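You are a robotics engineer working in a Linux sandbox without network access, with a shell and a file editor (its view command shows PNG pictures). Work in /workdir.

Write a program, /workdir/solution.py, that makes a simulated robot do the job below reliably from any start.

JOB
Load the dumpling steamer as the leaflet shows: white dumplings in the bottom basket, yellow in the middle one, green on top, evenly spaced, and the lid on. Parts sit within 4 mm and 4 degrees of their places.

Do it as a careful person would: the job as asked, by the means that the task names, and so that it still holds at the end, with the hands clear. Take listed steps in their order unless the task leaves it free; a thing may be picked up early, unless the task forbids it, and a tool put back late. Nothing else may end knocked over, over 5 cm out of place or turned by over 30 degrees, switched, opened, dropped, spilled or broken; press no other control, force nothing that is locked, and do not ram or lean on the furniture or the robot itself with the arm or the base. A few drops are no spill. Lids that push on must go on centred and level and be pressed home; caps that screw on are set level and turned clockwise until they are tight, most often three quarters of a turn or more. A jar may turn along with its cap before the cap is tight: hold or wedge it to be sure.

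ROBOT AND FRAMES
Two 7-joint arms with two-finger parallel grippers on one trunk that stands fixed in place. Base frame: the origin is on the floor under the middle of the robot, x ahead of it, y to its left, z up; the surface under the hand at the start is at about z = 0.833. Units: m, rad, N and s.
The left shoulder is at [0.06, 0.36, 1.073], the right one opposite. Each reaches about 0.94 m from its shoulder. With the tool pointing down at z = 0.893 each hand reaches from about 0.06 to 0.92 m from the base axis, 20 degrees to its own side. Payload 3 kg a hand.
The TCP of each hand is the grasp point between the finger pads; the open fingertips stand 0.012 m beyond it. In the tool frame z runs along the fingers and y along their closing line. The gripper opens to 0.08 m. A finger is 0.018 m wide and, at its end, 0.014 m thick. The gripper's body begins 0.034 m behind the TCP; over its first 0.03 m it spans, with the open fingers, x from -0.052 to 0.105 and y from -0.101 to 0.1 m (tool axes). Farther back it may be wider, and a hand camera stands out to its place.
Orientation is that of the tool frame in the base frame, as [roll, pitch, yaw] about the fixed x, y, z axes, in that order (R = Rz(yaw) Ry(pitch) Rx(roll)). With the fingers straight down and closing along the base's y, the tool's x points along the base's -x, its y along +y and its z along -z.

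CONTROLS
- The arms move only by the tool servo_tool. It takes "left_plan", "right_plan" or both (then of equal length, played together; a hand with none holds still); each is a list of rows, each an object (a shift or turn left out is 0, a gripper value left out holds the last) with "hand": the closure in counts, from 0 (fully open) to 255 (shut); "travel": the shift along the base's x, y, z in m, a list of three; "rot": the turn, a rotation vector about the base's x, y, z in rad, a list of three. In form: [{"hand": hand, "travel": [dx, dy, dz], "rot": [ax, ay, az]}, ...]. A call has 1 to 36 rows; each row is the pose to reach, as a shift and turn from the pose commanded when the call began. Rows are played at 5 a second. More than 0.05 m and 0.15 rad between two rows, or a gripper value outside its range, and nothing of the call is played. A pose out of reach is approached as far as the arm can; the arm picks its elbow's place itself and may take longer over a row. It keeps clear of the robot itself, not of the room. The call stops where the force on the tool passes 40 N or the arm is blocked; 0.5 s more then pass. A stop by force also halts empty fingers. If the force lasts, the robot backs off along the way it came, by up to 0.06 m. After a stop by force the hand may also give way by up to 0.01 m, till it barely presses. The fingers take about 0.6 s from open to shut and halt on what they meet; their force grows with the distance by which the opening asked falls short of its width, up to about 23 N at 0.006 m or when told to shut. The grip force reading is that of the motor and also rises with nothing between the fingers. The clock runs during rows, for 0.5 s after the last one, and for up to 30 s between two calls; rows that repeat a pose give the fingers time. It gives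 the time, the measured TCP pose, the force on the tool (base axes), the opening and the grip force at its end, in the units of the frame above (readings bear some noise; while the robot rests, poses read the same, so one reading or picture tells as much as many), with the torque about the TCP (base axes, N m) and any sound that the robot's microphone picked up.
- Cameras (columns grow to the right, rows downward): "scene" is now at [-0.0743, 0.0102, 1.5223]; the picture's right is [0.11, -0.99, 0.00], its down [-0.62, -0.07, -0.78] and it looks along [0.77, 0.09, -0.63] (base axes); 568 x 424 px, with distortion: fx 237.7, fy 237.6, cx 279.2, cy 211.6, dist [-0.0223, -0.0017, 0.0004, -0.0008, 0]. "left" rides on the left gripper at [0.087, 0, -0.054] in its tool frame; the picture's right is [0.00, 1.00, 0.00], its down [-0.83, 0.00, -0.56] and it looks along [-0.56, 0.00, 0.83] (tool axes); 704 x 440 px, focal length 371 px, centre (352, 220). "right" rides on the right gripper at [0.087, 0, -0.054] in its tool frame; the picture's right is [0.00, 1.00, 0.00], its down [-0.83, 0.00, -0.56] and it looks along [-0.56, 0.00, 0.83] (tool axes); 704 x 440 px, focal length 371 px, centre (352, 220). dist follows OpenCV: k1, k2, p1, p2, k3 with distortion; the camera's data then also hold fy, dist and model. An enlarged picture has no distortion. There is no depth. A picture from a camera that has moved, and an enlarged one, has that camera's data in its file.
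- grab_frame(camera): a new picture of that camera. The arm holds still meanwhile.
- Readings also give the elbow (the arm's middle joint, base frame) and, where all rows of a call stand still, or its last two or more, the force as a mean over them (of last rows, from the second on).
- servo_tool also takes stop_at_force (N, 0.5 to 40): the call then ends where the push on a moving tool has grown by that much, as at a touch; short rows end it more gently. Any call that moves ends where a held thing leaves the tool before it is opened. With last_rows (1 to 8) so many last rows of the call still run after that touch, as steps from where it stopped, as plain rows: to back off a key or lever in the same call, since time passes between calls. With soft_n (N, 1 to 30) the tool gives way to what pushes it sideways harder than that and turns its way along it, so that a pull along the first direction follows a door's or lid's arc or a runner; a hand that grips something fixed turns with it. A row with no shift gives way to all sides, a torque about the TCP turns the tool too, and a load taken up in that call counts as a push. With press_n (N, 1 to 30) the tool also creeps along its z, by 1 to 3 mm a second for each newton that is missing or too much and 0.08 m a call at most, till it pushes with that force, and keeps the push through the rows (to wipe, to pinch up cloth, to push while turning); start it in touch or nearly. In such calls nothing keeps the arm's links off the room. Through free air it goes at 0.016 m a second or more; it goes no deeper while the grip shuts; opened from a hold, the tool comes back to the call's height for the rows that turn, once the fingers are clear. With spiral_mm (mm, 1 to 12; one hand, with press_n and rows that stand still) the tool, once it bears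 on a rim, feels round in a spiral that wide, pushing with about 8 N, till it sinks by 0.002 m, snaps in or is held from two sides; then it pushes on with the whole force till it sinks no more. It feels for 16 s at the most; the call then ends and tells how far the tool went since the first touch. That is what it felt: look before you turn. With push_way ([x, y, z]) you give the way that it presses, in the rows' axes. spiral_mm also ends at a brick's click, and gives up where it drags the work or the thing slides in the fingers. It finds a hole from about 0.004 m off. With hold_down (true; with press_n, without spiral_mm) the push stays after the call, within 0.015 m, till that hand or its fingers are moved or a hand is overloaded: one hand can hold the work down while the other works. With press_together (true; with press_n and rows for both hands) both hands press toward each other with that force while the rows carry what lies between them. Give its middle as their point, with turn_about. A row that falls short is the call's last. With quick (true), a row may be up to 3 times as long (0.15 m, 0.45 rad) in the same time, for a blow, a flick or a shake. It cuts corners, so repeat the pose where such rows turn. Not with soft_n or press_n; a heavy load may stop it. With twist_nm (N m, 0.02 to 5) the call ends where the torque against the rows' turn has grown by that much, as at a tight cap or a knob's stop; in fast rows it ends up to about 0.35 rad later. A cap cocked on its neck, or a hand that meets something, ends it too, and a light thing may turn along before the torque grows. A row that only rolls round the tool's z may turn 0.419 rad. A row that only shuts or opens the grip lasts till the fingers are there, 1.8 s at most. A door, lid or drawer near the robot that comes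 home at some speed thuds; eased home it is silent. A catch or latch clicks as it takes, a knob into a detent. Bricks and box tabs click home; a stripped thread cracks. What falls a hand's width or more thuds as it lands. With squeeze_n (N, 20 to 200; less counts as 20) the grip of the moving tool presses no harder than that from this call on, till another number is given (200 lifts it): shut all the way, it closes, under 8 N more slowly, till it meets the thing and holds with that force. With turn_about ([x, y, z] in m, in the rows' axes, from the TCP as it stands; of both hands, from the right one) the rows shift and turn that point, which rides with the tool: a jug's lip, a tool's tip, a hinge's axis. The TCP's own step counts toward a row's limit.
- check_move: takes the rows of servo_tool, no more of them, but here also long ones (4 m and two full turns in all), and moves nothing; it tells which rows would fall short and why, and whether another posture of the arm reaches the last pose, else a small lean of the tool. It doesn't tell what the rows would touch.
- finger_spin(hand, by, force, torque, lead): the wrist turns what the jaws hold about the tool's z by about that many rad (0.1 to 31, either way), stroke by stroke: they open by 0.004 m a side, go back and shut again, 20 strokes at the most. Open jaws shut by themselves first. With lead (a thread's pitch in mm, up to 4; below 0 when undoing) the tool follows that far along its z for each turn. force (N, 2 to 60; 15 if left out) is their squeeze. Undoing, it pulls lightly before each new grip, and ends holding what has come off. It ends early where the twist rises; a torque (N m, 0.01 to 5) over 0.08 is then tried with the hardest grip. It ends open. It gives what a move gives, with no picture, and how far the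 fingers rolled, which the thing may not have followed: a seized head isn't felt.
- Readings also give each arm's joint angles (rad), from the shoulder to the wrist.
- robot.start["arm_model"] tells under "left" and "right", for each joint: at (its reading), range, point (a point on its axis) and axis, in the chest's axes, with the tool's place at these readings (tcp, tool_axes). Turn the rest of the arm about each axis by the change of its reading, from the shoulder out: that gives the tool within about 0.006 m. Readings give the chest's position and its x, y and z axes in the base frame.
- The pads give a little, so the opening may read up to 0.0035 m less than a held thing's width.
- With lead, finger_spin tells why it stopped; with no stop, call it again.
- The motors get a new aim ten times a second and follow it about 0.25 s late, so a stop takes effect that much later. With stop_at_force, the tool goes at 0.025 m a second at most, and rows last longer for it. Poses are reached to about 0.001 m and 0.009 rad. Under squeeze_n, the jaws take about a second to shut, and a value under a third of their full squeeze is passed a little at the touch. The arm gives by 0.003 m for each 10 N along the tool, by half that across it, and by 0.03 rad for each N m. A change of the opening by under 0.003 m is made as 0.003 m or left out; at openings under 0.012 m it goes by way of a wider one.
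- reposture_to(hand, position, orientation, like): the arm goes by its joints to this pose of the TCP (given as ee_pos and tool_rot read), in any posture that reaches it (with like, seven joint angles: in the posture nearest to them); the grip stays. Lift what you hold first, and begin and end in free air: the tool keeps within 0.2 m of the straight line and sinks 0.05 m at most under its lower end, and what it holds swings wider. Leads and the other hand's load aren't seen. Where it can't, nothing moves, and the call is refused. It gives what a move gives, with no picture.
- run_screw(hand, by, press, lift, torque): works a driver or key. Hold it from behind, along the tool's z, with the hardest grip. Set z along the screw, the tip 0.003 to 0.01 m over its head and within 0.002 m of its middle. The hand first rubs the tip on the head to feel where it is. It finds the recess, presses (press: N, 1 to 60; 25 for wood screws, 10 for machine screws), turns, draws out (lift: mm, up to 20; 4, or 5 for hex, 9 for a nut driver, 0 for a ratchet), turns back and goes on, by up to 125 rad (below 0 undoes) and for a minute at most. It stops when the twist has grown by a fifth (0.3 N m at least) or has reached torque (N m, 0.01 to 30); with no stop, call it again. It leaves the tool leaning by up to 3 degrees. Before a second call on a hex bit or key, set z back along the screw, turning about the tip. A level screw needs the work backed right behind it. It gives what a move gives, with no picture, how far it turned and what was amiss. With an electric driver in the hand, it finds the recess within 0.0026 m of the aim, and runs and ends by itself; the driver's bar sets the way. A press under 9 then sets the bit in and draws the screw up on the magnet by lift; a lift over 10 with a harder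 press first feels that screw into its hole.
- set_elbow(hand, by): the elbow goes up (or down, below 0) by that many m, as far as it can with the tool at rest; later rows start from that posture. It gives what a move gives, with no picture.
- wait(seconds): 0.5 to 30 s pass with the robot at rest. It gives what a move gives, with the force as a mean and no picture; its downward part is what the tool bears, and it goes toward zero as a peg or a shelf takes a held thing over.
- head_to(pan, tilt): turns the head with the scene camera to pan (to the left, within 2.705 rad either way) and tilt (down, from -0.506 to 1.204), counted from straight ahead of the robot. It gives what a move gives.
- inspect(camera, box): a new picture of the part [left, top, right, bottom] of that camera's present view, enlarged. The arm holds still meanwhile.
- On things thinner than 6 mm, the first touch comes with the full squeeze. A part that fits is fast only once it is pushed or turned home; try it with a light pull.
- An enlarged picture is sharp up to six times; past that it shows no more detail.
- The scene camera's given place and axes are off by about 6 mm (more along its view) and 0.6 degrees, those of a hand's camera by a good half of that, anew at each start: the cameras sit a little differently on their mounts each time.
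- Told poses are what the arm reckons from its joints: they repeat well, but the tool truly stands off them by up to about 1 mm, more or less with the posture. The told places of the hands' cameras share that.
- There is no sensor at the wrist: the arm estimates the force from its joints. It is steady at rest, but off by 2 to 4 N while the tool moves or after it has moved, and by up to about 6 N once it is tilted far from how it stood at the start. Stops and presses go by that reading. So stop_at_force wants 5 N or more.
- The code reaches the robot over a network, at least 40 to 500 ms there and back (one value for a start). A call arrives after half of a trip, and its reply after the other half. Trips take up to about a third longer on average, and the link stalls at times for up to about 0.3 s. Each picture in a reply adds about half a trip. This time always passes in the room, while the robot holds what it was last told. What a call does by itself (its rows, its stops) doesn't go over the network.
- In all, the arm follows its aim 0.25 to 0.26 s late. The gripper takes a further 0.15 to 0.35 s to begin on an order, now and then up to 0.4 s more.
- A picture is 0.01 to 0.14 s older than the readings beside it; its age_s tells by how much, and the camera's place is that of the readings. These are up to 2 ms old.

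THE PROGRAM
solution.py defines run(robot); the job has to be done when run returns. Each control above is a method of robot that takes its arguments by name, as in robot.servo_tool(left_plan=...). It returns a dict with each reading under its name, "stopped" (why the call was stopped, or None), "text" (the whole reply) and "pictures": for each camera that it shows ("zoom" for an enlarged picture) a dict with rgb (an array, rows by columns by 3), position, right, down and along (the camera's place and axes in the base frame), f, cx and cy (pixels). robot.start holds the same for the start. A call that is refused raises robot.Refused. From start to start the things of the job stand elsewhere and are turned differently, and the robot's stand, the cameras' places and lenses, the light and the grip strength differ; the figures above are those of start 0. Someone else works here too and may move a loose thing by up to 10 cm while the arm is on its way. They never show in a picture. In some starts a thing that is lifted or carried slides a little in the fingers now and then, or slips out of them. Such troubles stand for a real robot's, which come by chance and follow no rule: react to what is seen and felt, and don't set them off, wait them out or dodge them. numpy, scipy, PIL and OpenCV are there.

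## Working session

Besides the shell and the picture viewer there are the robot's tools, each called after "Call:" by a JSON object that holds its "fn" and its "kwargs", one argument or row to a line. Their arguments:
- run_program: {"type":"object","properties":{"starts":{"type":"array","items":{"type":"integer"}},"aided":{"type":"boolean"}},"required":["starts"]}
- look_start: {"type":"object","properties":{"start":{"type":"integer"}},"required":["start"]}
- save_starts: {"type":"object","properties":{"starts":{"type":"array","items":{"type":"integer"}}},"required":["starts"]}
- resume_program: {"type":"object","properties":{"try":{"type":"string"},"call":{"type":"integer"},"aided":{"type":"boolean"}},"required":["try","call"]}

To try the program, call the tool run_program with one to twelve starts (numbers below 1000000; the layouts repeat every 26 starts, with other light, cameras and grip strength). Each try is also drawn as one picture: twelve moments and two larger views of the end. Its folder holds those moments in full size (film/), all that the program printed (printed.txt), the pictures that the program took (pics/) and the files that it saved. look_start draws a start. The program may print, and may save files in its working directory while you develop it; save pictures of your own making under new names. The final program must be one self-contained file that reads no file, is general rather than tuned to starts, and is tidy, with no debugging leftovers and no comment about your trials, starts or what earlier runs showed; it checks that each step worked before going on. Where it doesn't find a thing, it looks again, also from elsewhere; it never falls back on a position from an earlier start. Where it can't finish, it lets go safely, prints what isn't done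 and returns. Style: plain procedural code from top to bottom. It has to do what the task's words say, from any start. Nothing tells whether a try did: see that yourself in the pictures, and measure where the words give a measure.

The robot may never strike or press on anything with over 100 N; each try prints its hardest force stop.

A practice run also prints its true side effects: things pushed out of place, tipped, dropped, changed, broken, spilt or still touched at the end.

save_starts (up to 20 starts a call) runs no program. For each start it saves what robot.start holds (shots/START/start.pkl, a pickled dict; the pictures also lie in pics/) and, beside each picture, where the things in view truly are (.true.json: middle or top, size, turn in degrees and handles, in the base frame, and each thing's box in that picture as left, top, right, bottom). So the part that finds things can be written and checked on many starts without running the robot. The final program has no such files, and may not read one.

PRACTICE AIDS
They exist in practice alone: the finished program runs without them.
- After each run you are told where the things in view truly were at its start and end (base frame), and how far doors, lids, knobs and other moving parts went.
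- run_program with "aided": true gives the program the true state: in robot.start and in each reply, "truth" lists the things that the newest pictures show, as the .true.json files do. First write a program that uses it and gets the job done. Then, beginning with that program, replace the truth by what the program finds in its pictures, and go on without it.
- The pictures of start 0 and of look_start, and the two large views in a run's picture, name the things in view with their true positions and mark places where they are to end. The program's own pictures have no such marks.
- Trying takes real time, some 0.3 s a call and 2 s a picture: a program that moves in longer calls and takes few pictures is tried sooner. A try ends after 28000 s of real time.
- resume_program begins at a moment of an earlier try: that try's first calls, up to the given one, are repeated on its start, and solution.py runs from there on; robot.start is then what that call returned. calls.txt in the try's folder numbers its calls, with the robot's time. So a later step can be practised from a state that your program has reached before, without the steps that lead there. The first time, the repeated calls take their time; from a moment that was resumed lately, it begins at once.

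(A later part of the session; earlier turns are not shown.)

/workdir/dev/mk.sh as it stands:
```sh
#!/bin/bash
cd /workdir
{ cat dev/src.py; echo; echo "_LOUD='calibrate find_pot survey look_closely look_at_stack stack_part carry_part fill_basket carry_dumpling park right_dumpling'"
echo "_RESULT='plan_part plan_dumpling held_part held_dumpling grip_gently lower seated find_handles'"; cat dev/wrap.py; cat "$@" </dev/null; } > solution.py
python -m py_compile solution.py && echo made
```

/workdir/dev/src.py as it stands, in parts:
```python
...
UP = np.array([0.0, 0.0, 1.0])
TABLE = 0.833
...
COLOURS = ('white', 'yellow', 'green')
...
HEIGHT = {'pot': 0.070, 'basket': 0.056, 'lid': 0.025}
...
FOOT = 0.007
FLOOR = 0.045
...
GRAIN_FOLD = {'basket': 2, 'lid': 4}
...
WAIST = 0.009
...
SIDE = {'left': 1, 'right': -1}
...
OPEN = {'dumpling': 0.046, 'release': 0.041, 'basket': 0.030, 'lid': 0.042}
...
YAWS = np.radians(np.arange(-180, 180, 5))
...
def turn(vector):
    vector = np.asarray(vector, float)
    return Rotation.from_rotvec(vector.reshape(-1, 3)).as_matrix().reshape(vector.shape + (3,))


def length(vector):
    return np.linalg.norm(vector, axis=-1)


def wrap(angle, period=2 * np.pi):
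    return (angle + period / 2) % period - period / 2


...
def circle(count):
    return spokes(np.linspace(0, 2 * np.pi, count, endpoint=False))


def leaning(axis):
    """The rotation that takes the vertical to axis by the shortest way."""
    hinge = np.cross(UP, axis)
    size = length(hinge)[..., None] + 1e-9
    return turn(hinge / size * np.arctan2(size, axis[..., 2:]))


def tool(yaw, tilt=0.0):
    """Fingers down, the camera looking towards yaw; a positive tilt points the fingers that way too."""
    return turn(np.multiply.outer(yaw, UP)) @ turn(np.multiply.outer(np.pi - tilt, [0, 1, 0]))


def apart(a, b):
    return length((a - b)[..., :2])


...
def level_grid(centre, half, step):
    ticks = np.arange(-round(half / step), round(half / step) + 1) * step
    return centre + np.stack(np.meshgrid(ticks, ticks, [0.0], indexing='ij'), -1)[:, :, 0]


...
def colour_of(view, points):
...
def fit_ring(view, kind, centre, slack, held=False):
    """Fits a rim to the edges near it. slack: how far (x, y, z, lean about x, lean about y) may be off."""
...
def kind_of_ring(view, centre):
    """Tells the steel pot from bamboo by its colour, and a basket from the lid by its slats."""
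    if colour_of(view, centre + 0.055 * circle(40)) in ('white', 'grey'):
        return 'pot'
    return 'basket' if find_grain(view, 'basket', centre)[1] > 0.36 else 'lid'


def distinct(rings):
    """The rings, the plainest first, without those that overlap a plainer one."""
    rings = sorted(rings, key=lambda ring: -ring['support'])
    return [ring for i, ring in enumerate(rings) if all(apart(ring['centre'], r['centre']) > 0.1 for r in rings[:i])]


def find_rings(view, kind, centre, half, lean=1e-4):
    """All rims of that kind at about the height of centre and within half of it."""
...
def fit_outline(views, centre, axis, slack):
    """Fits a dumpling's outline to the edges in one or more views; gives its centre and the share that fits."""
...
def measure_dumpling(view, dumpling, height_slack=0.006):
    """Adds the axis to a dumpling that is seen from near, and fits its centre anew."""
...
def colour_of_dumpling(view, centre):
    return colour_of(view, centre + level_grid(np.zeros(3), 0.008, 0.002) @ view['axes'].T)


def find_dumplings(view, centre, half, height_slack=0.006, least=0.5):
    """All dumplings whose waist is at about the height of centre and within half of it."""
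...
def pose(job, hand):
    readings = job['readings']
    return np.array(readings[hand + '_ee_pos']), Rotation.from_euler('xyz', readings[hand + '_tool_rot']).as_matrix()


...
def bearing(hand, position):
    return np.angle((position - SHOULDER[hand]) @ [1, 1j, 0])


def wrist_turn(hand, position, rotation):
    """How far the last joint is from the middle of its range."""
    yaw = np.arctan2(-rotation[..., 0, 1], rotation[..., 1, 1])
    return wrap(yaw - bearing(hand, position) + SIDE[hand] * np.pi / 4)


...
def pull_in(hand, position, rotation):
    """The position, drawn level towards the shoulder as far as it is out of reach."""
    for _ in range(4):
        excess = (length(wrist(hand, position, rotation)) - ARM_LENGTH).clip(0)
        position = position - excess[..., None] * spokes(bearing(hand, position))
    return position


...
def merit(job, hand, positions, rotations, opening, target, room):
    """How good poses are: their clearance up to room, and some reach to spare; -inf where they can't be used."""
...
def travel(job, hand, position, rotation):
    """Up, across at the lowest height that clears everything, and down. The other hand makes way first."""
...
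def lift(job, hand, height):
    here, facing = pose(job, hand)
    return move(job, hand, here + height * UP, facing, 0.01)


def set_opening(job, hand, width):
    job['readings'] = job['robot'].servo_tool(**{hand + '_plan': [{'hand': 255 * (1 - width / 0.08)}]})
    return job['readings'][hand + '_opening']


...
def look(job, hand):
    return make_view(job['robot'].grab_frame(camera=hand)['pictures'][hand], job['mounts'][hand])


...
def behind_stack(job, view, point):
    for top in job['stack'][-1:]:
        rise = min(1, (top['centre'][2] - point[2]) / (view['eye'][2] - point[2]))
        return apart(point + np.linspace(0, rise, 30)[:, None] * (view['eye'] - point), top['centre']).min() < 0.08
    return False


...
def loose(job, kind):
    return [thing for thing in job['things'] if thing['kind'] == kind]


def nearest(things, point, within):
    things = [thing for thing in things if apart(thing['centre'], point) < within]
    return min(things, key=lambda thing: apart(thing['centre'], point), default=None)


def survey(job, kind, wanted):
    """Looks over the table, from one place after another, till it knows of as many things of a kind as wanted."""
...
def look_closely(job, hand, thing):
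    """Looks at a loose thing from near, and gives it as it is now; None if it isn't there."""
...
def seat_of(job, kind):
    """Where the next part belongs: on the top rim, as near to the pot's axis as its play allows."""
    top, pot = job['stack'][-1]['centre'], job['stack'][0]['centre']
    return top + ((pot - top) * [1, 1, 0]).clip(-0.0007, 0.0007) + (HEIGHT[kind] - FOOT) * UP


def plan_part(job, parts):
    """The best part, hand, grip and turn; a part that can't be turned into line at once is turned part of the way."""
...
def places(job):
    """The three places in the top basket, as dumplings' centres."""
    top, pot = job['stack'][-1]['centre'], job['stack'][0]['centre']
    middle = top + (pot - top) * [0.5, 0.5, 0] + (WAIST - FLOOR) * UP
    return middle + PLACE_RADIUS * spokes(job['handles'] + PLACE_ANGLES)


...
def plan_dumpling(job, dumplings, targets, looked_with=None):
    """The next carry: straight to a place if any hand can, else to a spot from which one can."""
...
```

```bash
cd /workdir && cat > dev/ed.py <<'E'
import re
class Src:
    def __init__(s): s.t=open('/workdir/dev/src.py').read()
    def fn(s,name,new):
        m=re.search(r'^def %s\(.*?(?=^def |^# -----|\Z)'%name,s.t,re.S|re.M); assert m,name
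        s.t=s.t[:m.start()]+(new.strip('\n')+'\n\n\n' if new.strip() else '')+s.t[m.end():]
    def rep(s,a,b):
        assert s.t.count(a)==1,(s.t.count(a),a); s.t=s.t.replace(a,b)
    def save(s): open('/workdir/dev/src.py','w').write(s.t.rstrip('\n')+'\n')
E
python - <<'E'
import sys; sys.path.insert(0,'dev')
from ed import Src
s=Src()
s.rep("""        if ring['support'] > 0.45 and abs(ring['centre'] - centre)[2] < 0.008 and kind_of_ring(view, ring['centre']) == kind:
""","""        if ring['support'] > 0.4 and abs(ring['centre'][2] - centre[2]) < 0.009:
""")
s.rep("""    return distinct(rings)


def find_handles""","""    return sorted(rings, key=lambda ring: -ring['support'])


def find_handles""")
s.rep('''    """All rims of that kind at about the height of centre and within half of it."""''','''    """All rims at about the height of centre and within half of it, the plainest first."""''')
s.fn('distinct','')
s.rep("""        if colour in COLOURS:
            waist, support = fit_outline([view], guess - 0.003 * UP, UP, [0.01, 0.01, height_slack])
            if support > 0.4:
                dumplings.append({'kind': colour, 'centre': waist, 'axis': UP, 'support': support})
""","""        if colour != 'bamboo':
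            waist, support = fit_outline([view], guess - 0.003 * UP, UP, [0.01, 0.01, height_slack])
            if support > {'white': 0.5, 'grey': 0.7}.get(colour, 0.4):
                dumplings.append({'kind': colour.replace('grey', 'white'), 'centre': waist, 'axis': UP, 'support': support})
""")
s.rep("""        colour = colour_of_dumpling(view, guess)
""","""        colour = colour_of(view, guess + level_grid(np.zeros(3), 0.008, 0.002) @ view['axes'].T)
""")
s.fn('colour_of_dumpling','')
s.rep("""    points += [(x, side * opening / 2, 0.012, 0) for side in (-1, 1) for x in (-0.008, 0.008)]
""","""    points += [(x, side * (opening / 2 + y), 0.012, 0) for side in (-1, 1) for x in (-0.008, 0.008) for y in (0, 0.005, 0.01)]
""")
s.rep("(x, y, -1, 0.07, z - FLOOR - 0.003)","(x, y, -1, 0.07, z - FLOOR - 0.002)")
s.fn('leg','''
def leg(hand, start, end, step):
    """Poses from start to end, all within reach, with the last joint turning the way that its range allows."""
    (p0, r0), (p1, r1) = start, end
    swing = wrist_turn(hand, p1, r1) + bearing(hand, p1) - wrist_turn(hand, p0, r0) - bearing(hand, p0)
    rest = Rotation.from_matrix(turn(-swing * UP) @ r1 @ r0.T).as_rotvec()
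    for count in range(int(max(length(p1 - p0) / step, np.hypot(swing, length(rest)) / 0.11)) + 1, 500):
        shares = np.arange(1, count + 1)[:, None] / count
        rotations = turn(shares * swing * UP) @ turn(shares * rest) @ r0
        positions = pull_in(hand, p0 + shares * (p1 - p0), rotations)
        if length(np.diff(positions, axis=0, prepend=[p0])).max() < 0.048:
            break
    return positions, rotations


def holding(job, hand):
    """Whether the fingers bear on something; a faint reading is taken again at rest."""
    if job['readings'][hand + '_finger_force'] < 0.6:
        job['readings'] = job['robot'].wait(seconds=0.5)
    return job['readings'][hand + '_opening'] > 0.0025 and job['readings'][hand + '_finger_force'] > 0.45
''')
s.fn('move','''
def move(job, hand, position, rotation, step=0.03, **options):
    """One straight move, taken up again where a false alarm about the load cut it short. True if it got there."""
    for _ in range(8):
        here, facing = pose(job, hand)
        positions, rotations = leg(hand, (here, facing), (position, rotation), step)
        rows = [{'travel': (p - here).tolist(), 'rot': Rotation.from_matrix(r @ facing.T).as_rotvec().tolist()}
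                for p, r in zip(positions[:26], rotations)]
        job['readings'] = job['robot'].servo_tool(**{hand + '_plan': rows}, **options)
        stopped = job['readings']['stopped']
        if job['load'] and not holding(job, hand):
            return False
        if ('held thing' not in stopped) if stopped else len(rows) == len(positions):
            break
    here, facing = pose(job, hand)
    return length(here - positions[-1]) < 0.005 and length(Rotation.from_matrix(facing @ rotation.T).as_rotvec()) < 0.05
''')
s.fn('lower','''
def lower(job, hand, position, rotation):
    """Goes level to above a pose and feels its way down to it; gives the height that it stopped short by."""
    if move(job, hand, np.r_[position[:2], min(pose(job, hand)[0][2], position[2] + 0.05)], rotation, 0.01):
        for _ in range(3):
            before = pose(job, hand)[0][2]
            move(job, hand, position, rotation, 0.005, stop_at_force=6)
            height = pose(job, hand)[0][2]
            if height - position[2] < 0.004 or before - height < 0.0015:
                break
    return pose(job, hand)[0][2] - position[2]
''')
s.fn('let_go','')
s.rep("""    return job['readings'][hand + '_opening']

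""","""    return job['readings'][hand + '_opening']


def let_go(job, hand, width):
    set_opening(job, hand, width)
    job['load'] = []
    lift(job, hand, 0.05)


def put_back(job, hand, origin, width):
    \"\"\"Sets the load down where it was taken from, unless it is lost.\"\"\"
    if holding(job, hand) and travel(job, hand, origin[0] + 0.045 * UP, origin[1]):
        lower(job, hand, origin[0] - 0.001 * UP, origin[1])
    let_go(job, hand, width)

""")
s.fn('look_at','''
def look_at(job, hand, centre, distance, slant=0.15, attempt=0):
    """A near view of a point, as little off the vertical as asked; each further attempt from another side."""
    yaws, tilts = np.meshgrid(YAWS[::2], np.linspace(-0.7, 0.3, 11))
    rotations = tool(yaws.ravel(), tilts.ravel())
    sights = rotations @ [-np.sin(0.43), 0, np.cos(0.43)]
    positions = centre - distance * sights - rotations @ [0.087, 0, -0.054]
    aside = wrist_turn(hand, positions, rotations) - SIDE[hand] * (0.8, -0.8, 2.2, -2.2)[attempt % 4]
    score = merit(job, hand, positions, rotations, 0.08, {'centre': centre}, 0.025)
    score -= 0.02 * abs(np.arccos(-sights[:, 2]) - slant) + (0.008 if attempt else 0.002) * abs(aside)
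    best = score.argmax()
    if np.isfinite(score[best]):
        travel(job, hand, positions[best], rotations[best])
    return look(job, hand)
''')
s.rep("""    found += distinct([ring for kind in HEIGHT if kind in kinds
                       for ring in find_rings(view, kind, middle + (TABLE + HEIGHT[kind]) * UP, half)])
    found = [thing for thing in found if not behind_stack(job, view, thing['centre'])
""","""    found += [ring for kind in HEIGHT if kind in kinds
              for ring in find_rings(view, kind, middle + (TABLE + HEIGHT[kind]) * UP, half)
              if ring['support'] > 0.45 and kind_of_ring(view, ring['centre']) == kind]
    found = [thing for thing in found if not behind_stack(job, view, thing['centre'])
             and not any(overlaps(thing, other) and other['support'] > thing['support'] for other in found)
""")
s.rep("def notice(","""def overlaps(thing, other):
    return apart(thing['centre'], other['centre']) < sum(0.012 if t['kind'] in COLOURS else 0.06 for t in (thing, other))


def notice(""")
s.rep("""        if not plain and all(apart(thing['centre'], new['centre']) > 0.025 for new in found):""","""        if not plain and not any(overlaps(thing, new) for new in found):""")
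s.rep("view = look_at(job, hand, thing, 0.16 if dumpling else 0.22, attempt)","view = look_at(job, hand, thing['centre'], 0.16 if dumpling else 0.22, 0.15 + 0.25 * attempt, attempt)")
s.rep("view = look_at(job, 'left' if pot['centre'][1] > -0.1 else 'right', pot, distance)","view = look_at(job, 'left' if pot['centre'][1] > -0.1 else 'right', pot['centre'], distance, 0.45)")
s.fn('look_at_stack','''
def look_at_stack(job, hand, kind=None, wanted=0):
    """Measures the stack's top anew, with what lies in it; looks again if that is fewer dumplings than wanted.

    Given a kind, a part of that kind that is found to lie on the stack becomes its top.
    """
    seen = False
    for attempt in range(4):
        top = job['stack'][-1]
        seat = top['centre'] + (HEIGHT[kind] - FOOT) * UP if kind else top['centre']
        view = look_at(job, hand, seat, 0.2 + 0.06 * (attempt > 1 and not seen), 0.15, attempt)
        old = find_rings(view, top['kind'], top['centre'], 0.12, 0.05)[:1]
        new = find_rings(view, kind, seat, 0.12, 0.05)[:1] if kind else []
        ring = max(old + new, key=lambda ring: ring['support'], default=None)
        if ring is None or ring['support'] < 0.6:
            continue
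        if old and ring is old[0]:
            shift = (ring['centre'] - top['centre']) * [1, 1, 0]
            for part in job['stack']:
                part['centre'] = part['centre'] + shift
        else:
            job['stack'].append(ring)
        seen, job['inside'] = True, []
        if ring['kind'] == 'basket':
            waist = ring['centre'] + (WAIST - FLOOR) * UP
            for dumpling in find_dumplings(view, waist, 0.055, 0.001, 0.35):
                if apart(dumpling['centre'], waist) < 0.055:
                    measure_dumpling(view, dumpling, 0.001)
                    job['inside'].append(dumpling)
        if len(job['inside']) >= wanted:
            break
    return seen
''')
s.fn('held_part','''
def sight_ring(job, hand, ring, offset, rotation):
    """Goes to just above a grip on a ring; gives how far off the ring is seen from there, or None if it is gone."""
    if not travel(job, hand, ring['centre'] + offset + 0.07 * UP, rotation):
        return None
    lean = 0.05 if ring['axis'][2] < 0.9995 else 1e-4
    found = nearest(find_rings(look(job, hand), ring['kind'], ring['centre'], 0.02, lean)[:1], ring['centre'], 0.007)
    return None if found is None else (found['centre'] - ring['centre']) * [1, 1, 0]


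def held_part(job, hand, kind, grip):
    """The centre and axis of the held part in the tool frame: those of grip, unless it is seen to have slid."""
    here, facing = pose(job, hand)
    view = look(job, hand)
    fits = [fit_ring(view, kind, here + facing @ grip[0] - sag * UP, [0.003, 0.003, 0.004, 0.04, 0.04], True)
            for sag in (0.0, 0.004, 0.009)]
    ring = max(fits, key=lambda fit: fit['support'])
    centre, axis = facing.T @ (ring['centre'] - here), facing.T @ ring['axis']
    slid = length(centre - grip[0]) > 0.0025 or length(axis - grip[1]) > 0.03
    return (centre, axis) if slid and ring['support'] > 0.2 else grip
''')
s.fn('carry_part','''
def carry_part(job, plan):
    """Takes a basket or the lid and seats it on the stack; one that won't seat goes back where it was.

    Seat and part are both sighted from the same place above the grip, so that the camera's errors cancel.
    """
    hand, part, kind = plan['hand'], plan['part'], plan['part']['kind']
    lean, seat, put = leaning(part['axis']), seat_of(job, kind), plan['spin'] @ plan['rotation']
    on_stack = apart(part['centre'], seat) < 0.05
    set_opening(job, hand, OPEN[kind])
    seat_shift = None if on_stack else sight_ring(job, hand, job['stack'][-1], plan['spin'] @ plan['offset'], put)
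    shift = sight_ring(job, hand, part, lean @ plan['offset'], lean @ plan['rotation'])
    if shift is None or (seat_shift is None and not on_stack):
        return
    seat, centre = seat + (shift if on_stack else seat_shift), part['centre'] + shift
    if (lower(job, hand, centre + lean @ plan['offset'], lean @ plan['rotation']) > 0.004
            or not 0.0025 < set_opening(job, hand, 0.0) < 0.028):
        let_go(job, hand, OPEN[kind])
        return
    origin = pose(job, hand)
    grip = (origin[1].T @ (centre - origin[0]), plan['rotation'].T @ UP)
    grip[0][1] = -plan['offset'] @ plan['rotation'][:, 1]
    job['things'] = [thing for thing in job['things'] if thing is not part]
    job['load'] = [np.r_[grip[0] + (0.075 - HEIGHT[kind]) * grip[1], 0.075]]
    if lift(job, hand, 0.02) and travel(job, hand, seat - put @ grip[0] + 0.025 * UP, put):
        for nudge in np.vstack([np.zeros((2, 3)), 0.0025 * circle(4)]):
            grip = held_part(job, hand, kind, grip)
            put = leaning(put @ grip[1]).T @ put
            if lower(job, hand, seat + nudge - put @ grip[0] - 0.001 * UP, put) < 0.0045 and holding(job, hand):
                let_go(job, hand, OPEN[kind])
                return
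            if not lift(job, hand, 0.018):
                break
    put_back(job, hand, origin, OPEN[kind])
''')
s.fn('seated','''
def seated(job, play):
    """Whether the top part sits level and right down on the one below, within play of where it belongs."""
    top = job['stack'][-1]
    seat = seat_of({'stack': job['stack'][:-1]}, top['kind'])
    return abs(top['centre'][2] - seat[2]) < 0.003 and top['axis'][2] > np.cos(0.035) and apart(top['centre'], seat) < play
''')
s.fn('stack_part','''
def stack_part(job, kind):
    """Puts a basket or the lid on the stack, with its slats or weave in line with the handles."""
    count, corrections = len(job['stack']) + 1, 0
    for _ in range(8):
        if len(job['stack']) < count:
            plan = survey(job, kind, 1) and plan_part(job, loose(job, kind))
            part = plan and look_closely(job, plan['hand'], plan['part'])
            plan = part and plan_part(job, [part])
            if not plan or not look_at_stack(job, plan['hand'], kind) or len(job['stack']) == count:
                continue
        else:
            corrections += 1
            job['inside'] = []
            plan = plan_part(job, [job['stack'].pop()])
        if not plan:
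            return False
        carry_part(job, plan)
        if not look_at_stack(job, plan['hand'], kind):
            return False
        top = job['stack'][-1]
        if len(job['stack']) == count and seated(job, 0.0018 + 0.0005 * corrections):
            if abs(wrap(top['grain'] - job['handles'], 2 * np.pi / GRAIN_FOLD[kind])) < 0.04 + 0.01 * corrections:
                top['centre'][2] = job['stack'][-2]['centre'][2] + HEIGHT[kind] - FOOT
                return True
    return False
''')
s.fn('grip_gently','''
def grip_gently(job, hand):
    """Closes on a dumpling in two small steps, till the pads just bear on it."""
    for touch in (0.037, 0.0362, 0.0355):
        set_opening(job, hand, set_opening(job, hand, touch) - 0.0022)
        job['readings'] = job['robot'].wait(seconds=0.5)
        if job['readings'][hand + '_finger_force'] > 0.7:
            return True
        set_opening(job, hand, OPEN['release'])
    return False
''')
s.fn('held_dumpling','''
def sight_basket(job, hand):
    """How far off the top basket is seen from where the hand is, or None if it is gone."""
    top = job['stack'][-1]['centre']
    rim = fit_ring(look(job, hand), 'basket', top, [0.004, 0.004, 0.001, 1e-4, 1e-4])
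    return (rim['centre'] - top) * [1, 1, 0] if rim['support'] > 0.3 else None


def sight_dumpling(job, hand, dumpling):
    """How far off a dumpling on the table is seen from where the hand is, or None if it is gone."""
    view, slack = look(job, hand), [0.01, 0.01, 0.004]
    centre, support = fit_outline([view], dumpling['centre'], dumpling['axis'], slack)
    if support < 0.5 or apart(centre, dumpling['centre']) > 0.006:
        return None
    return fit_outline([view, dumpling['view']], dumpling['centre'], dumpling['axis'], slack)[0] - dumpling['centre']
''')
s.fn('carry_dumpling','''
def carry_dumpling(job, plan):
    """Takes a dumpling and sets it down at the plan's target; True if it was let go there."""
    hand, dumpling, grip = plan['hand'], plan['dumpling'], plan['depth'] * UP
    in_basket = any(dumpling is other for other in job['inside'])
    width = OPEN['release'] if in_basket else OPEN['dumpling']
    position, target = dumpling['centre'] - plan['pick'] @ grip, plan['target'] - plan['put'] @ grip
    set_opening(job, hand, width)
    if not travel(job, hand, position + (0.075 if in_basket else 0.05) * UP, plan['pick']):
        return False
    shift = sight_basket(job, hand) if in_basket else sight_dumpling(job, hand, dumpling)
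    if shift is None:
        return False
    if lower(job, hand, position + shift, plan['pick']) > 0.004 or not grip_gently(job, hand):
        let_go(job, hand, width)
        return False
    origin = pose(job, hand)
    job['things'] = [thing for thing in job['things'] if thing is not dumpling]
    job['inside'] = [thing for thing in job['inside'] if thing is not dumpling]
    job['load'] = [np.r_[grip + plan['put'].T @ (0.011 * UP), 0.02]]
    if lift(job, hand, 0.045) and travel(job, hand, target + (0.075 if plan['final'] else 0.04) * UP, plan['put']):
        shift = sight_basket(job, hand) if plan['final'] else np.zeros(3)
        if shift is not None and lower(job, hand, target + shift - 0.0005 * UP, plan['put']) < 0.005:
            let_go(job, hand, OPEN['release'])
            return True
    put_back(job, hand, origin, OPEN['release'])
    return False
''')
s.fn('fill_basket','''
def fill_basket(job, colour):
    """Brings three dumplings of a colour to their places in the top basket."""
    corrections, outdated = 0, True
    for _ in range(18):
        targets, strays = [], list(job['inside'])
        for place in places(job):
            dumpling = nearest([d for d in strays if d['axis'] is UP], place, min(0.0024 + 0.0003 * corrections, 0.0036))
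            strays = [d for d in strays if d is not dumpling]
            targets += [place] * (dumpling is None)
        if not targets:
            return True
        if strays:
            corrections += 1
            plan = plan_dumpling(job, strays[:1], [min(targets, key=lambda place: apart(place, strays[0]['centre']))])
        else:
            if outdated or len(loose(job, colour)) < len(targets):
                survey(job, colour, len(targets))
            plan = loose(job, colour) and plan_dumpling(job, loose(job, colour), targets)
            if plan:
                hand = plan['hand']
                dumpling = look_closely(job, hand, plan['dumpling'])
                plan = dumpling and plan_dumpling(job, [dumpling], [plan['target']] if plan['final'] else targets, hand)
        placed = bool(plan) and carry_dumpling(job, plan) and plan['final']
        outdated = not placed
        if not look_at_stack(job, plan['hand'] if plan else 'left', None, len(job['inside']) + placed):
            return False
    return False
''')
s.rep("PLACE_TOLERANCE = 0.0022\n","")
s.save()
E
sed -i 's/held_dumpling grip_gently/sight_ring sight_basket sight_dumpling grip_gently/; s/park right_dumpling/park put_back/' dev/mk.sh; dev/mk.sh
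```

```text
made
```

Call:
{"fn": "run_program", "kwargs": {
  "starts": [0],
  "aided": true
}}

```text
start 0: the program ran to its end; ended at 1094 s after 578 calls; force stops 0; side effects: none; picture: runs/016_start0/film.png
truly, at the start (base frame, m): bamboo basket middle [0.665, 0.23, 0.861], turned -90.0 degrees; white dumpling middle [0.625, 0.011, 0.847], turned 100.0 degrees; white dumpling middle [0.666, -0.122, 0.855], turned -50.0 degrees; white dumpling middle [0.732, -0.188, 0.855], turned -10.0 degrees; bamboo basket middle [0.84, 0.23, 0.861], turned -55.0 degrees; yellow dumpling middle [0.6, -0.122, 0.855], turned -90.0 degrees; yellow dumpling middle [0.666, -0.188, 0.855], turned -50.0 degrees; yellow dumpling middle [0.732, -0.056, 0.855], turned -10.0 degrees; bamboo basket middle [0.743, 0.385, 0.861], turned -22.0 degrees; green dumpling middle [0.6, -0.188, 0.855], turned -90.0 degrees; green dumpling middle [0.666, -0.056, 0.855], turned -50.0 degrees; green dumpling middle [0.732, -0.122, 0.855], turned -10.0 degrees; bamboo lid middle [0.912, -0.176, 0.854], turned 155.0 degrees; dumpling board middle [0.666, -0.122, 0.837], turned -90.0 degrees; steamer pot middle [0.76, 0.065, 0.868], turned 0.0 degrees
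truly, at the end (base frame, m): bamboo basket middle [0.76, 0.065, 0.924], turned -1.0 degrees; bamboo basket middle [0.758, 0.065, 0.973], turned 1.0 degrees; yellow dumpling middle [0.732, 0.05, 0.97], turned 43.0 degrees; yellow dumpling middle [0.788, 0.048, 0.97], turned -85.0 degrees; bamboo basket middle [0.757, 0.064, 1.022], turned 0.0 degrees; green dumpling middle [0.729, 0.049, 1.019], turned 53.0 degrees; green dumpling middle [0.755, 0.1, 1.019], turned -66.0 degrees; green dumpling middle [0.788, 0.046, 1.019], turned 15.0 degrees; bamboo lid middle [0.757, 0.063, 1.064], turned -180.0 degrees
truly, parts that move: middle fridge door turns from 0 (shut) to 105 (open) degrees: 0 at the start, 0 to 0 on the way, 0 at the end
The steamer is loaded.
calls 578 time 1093.7 cpu 51
```

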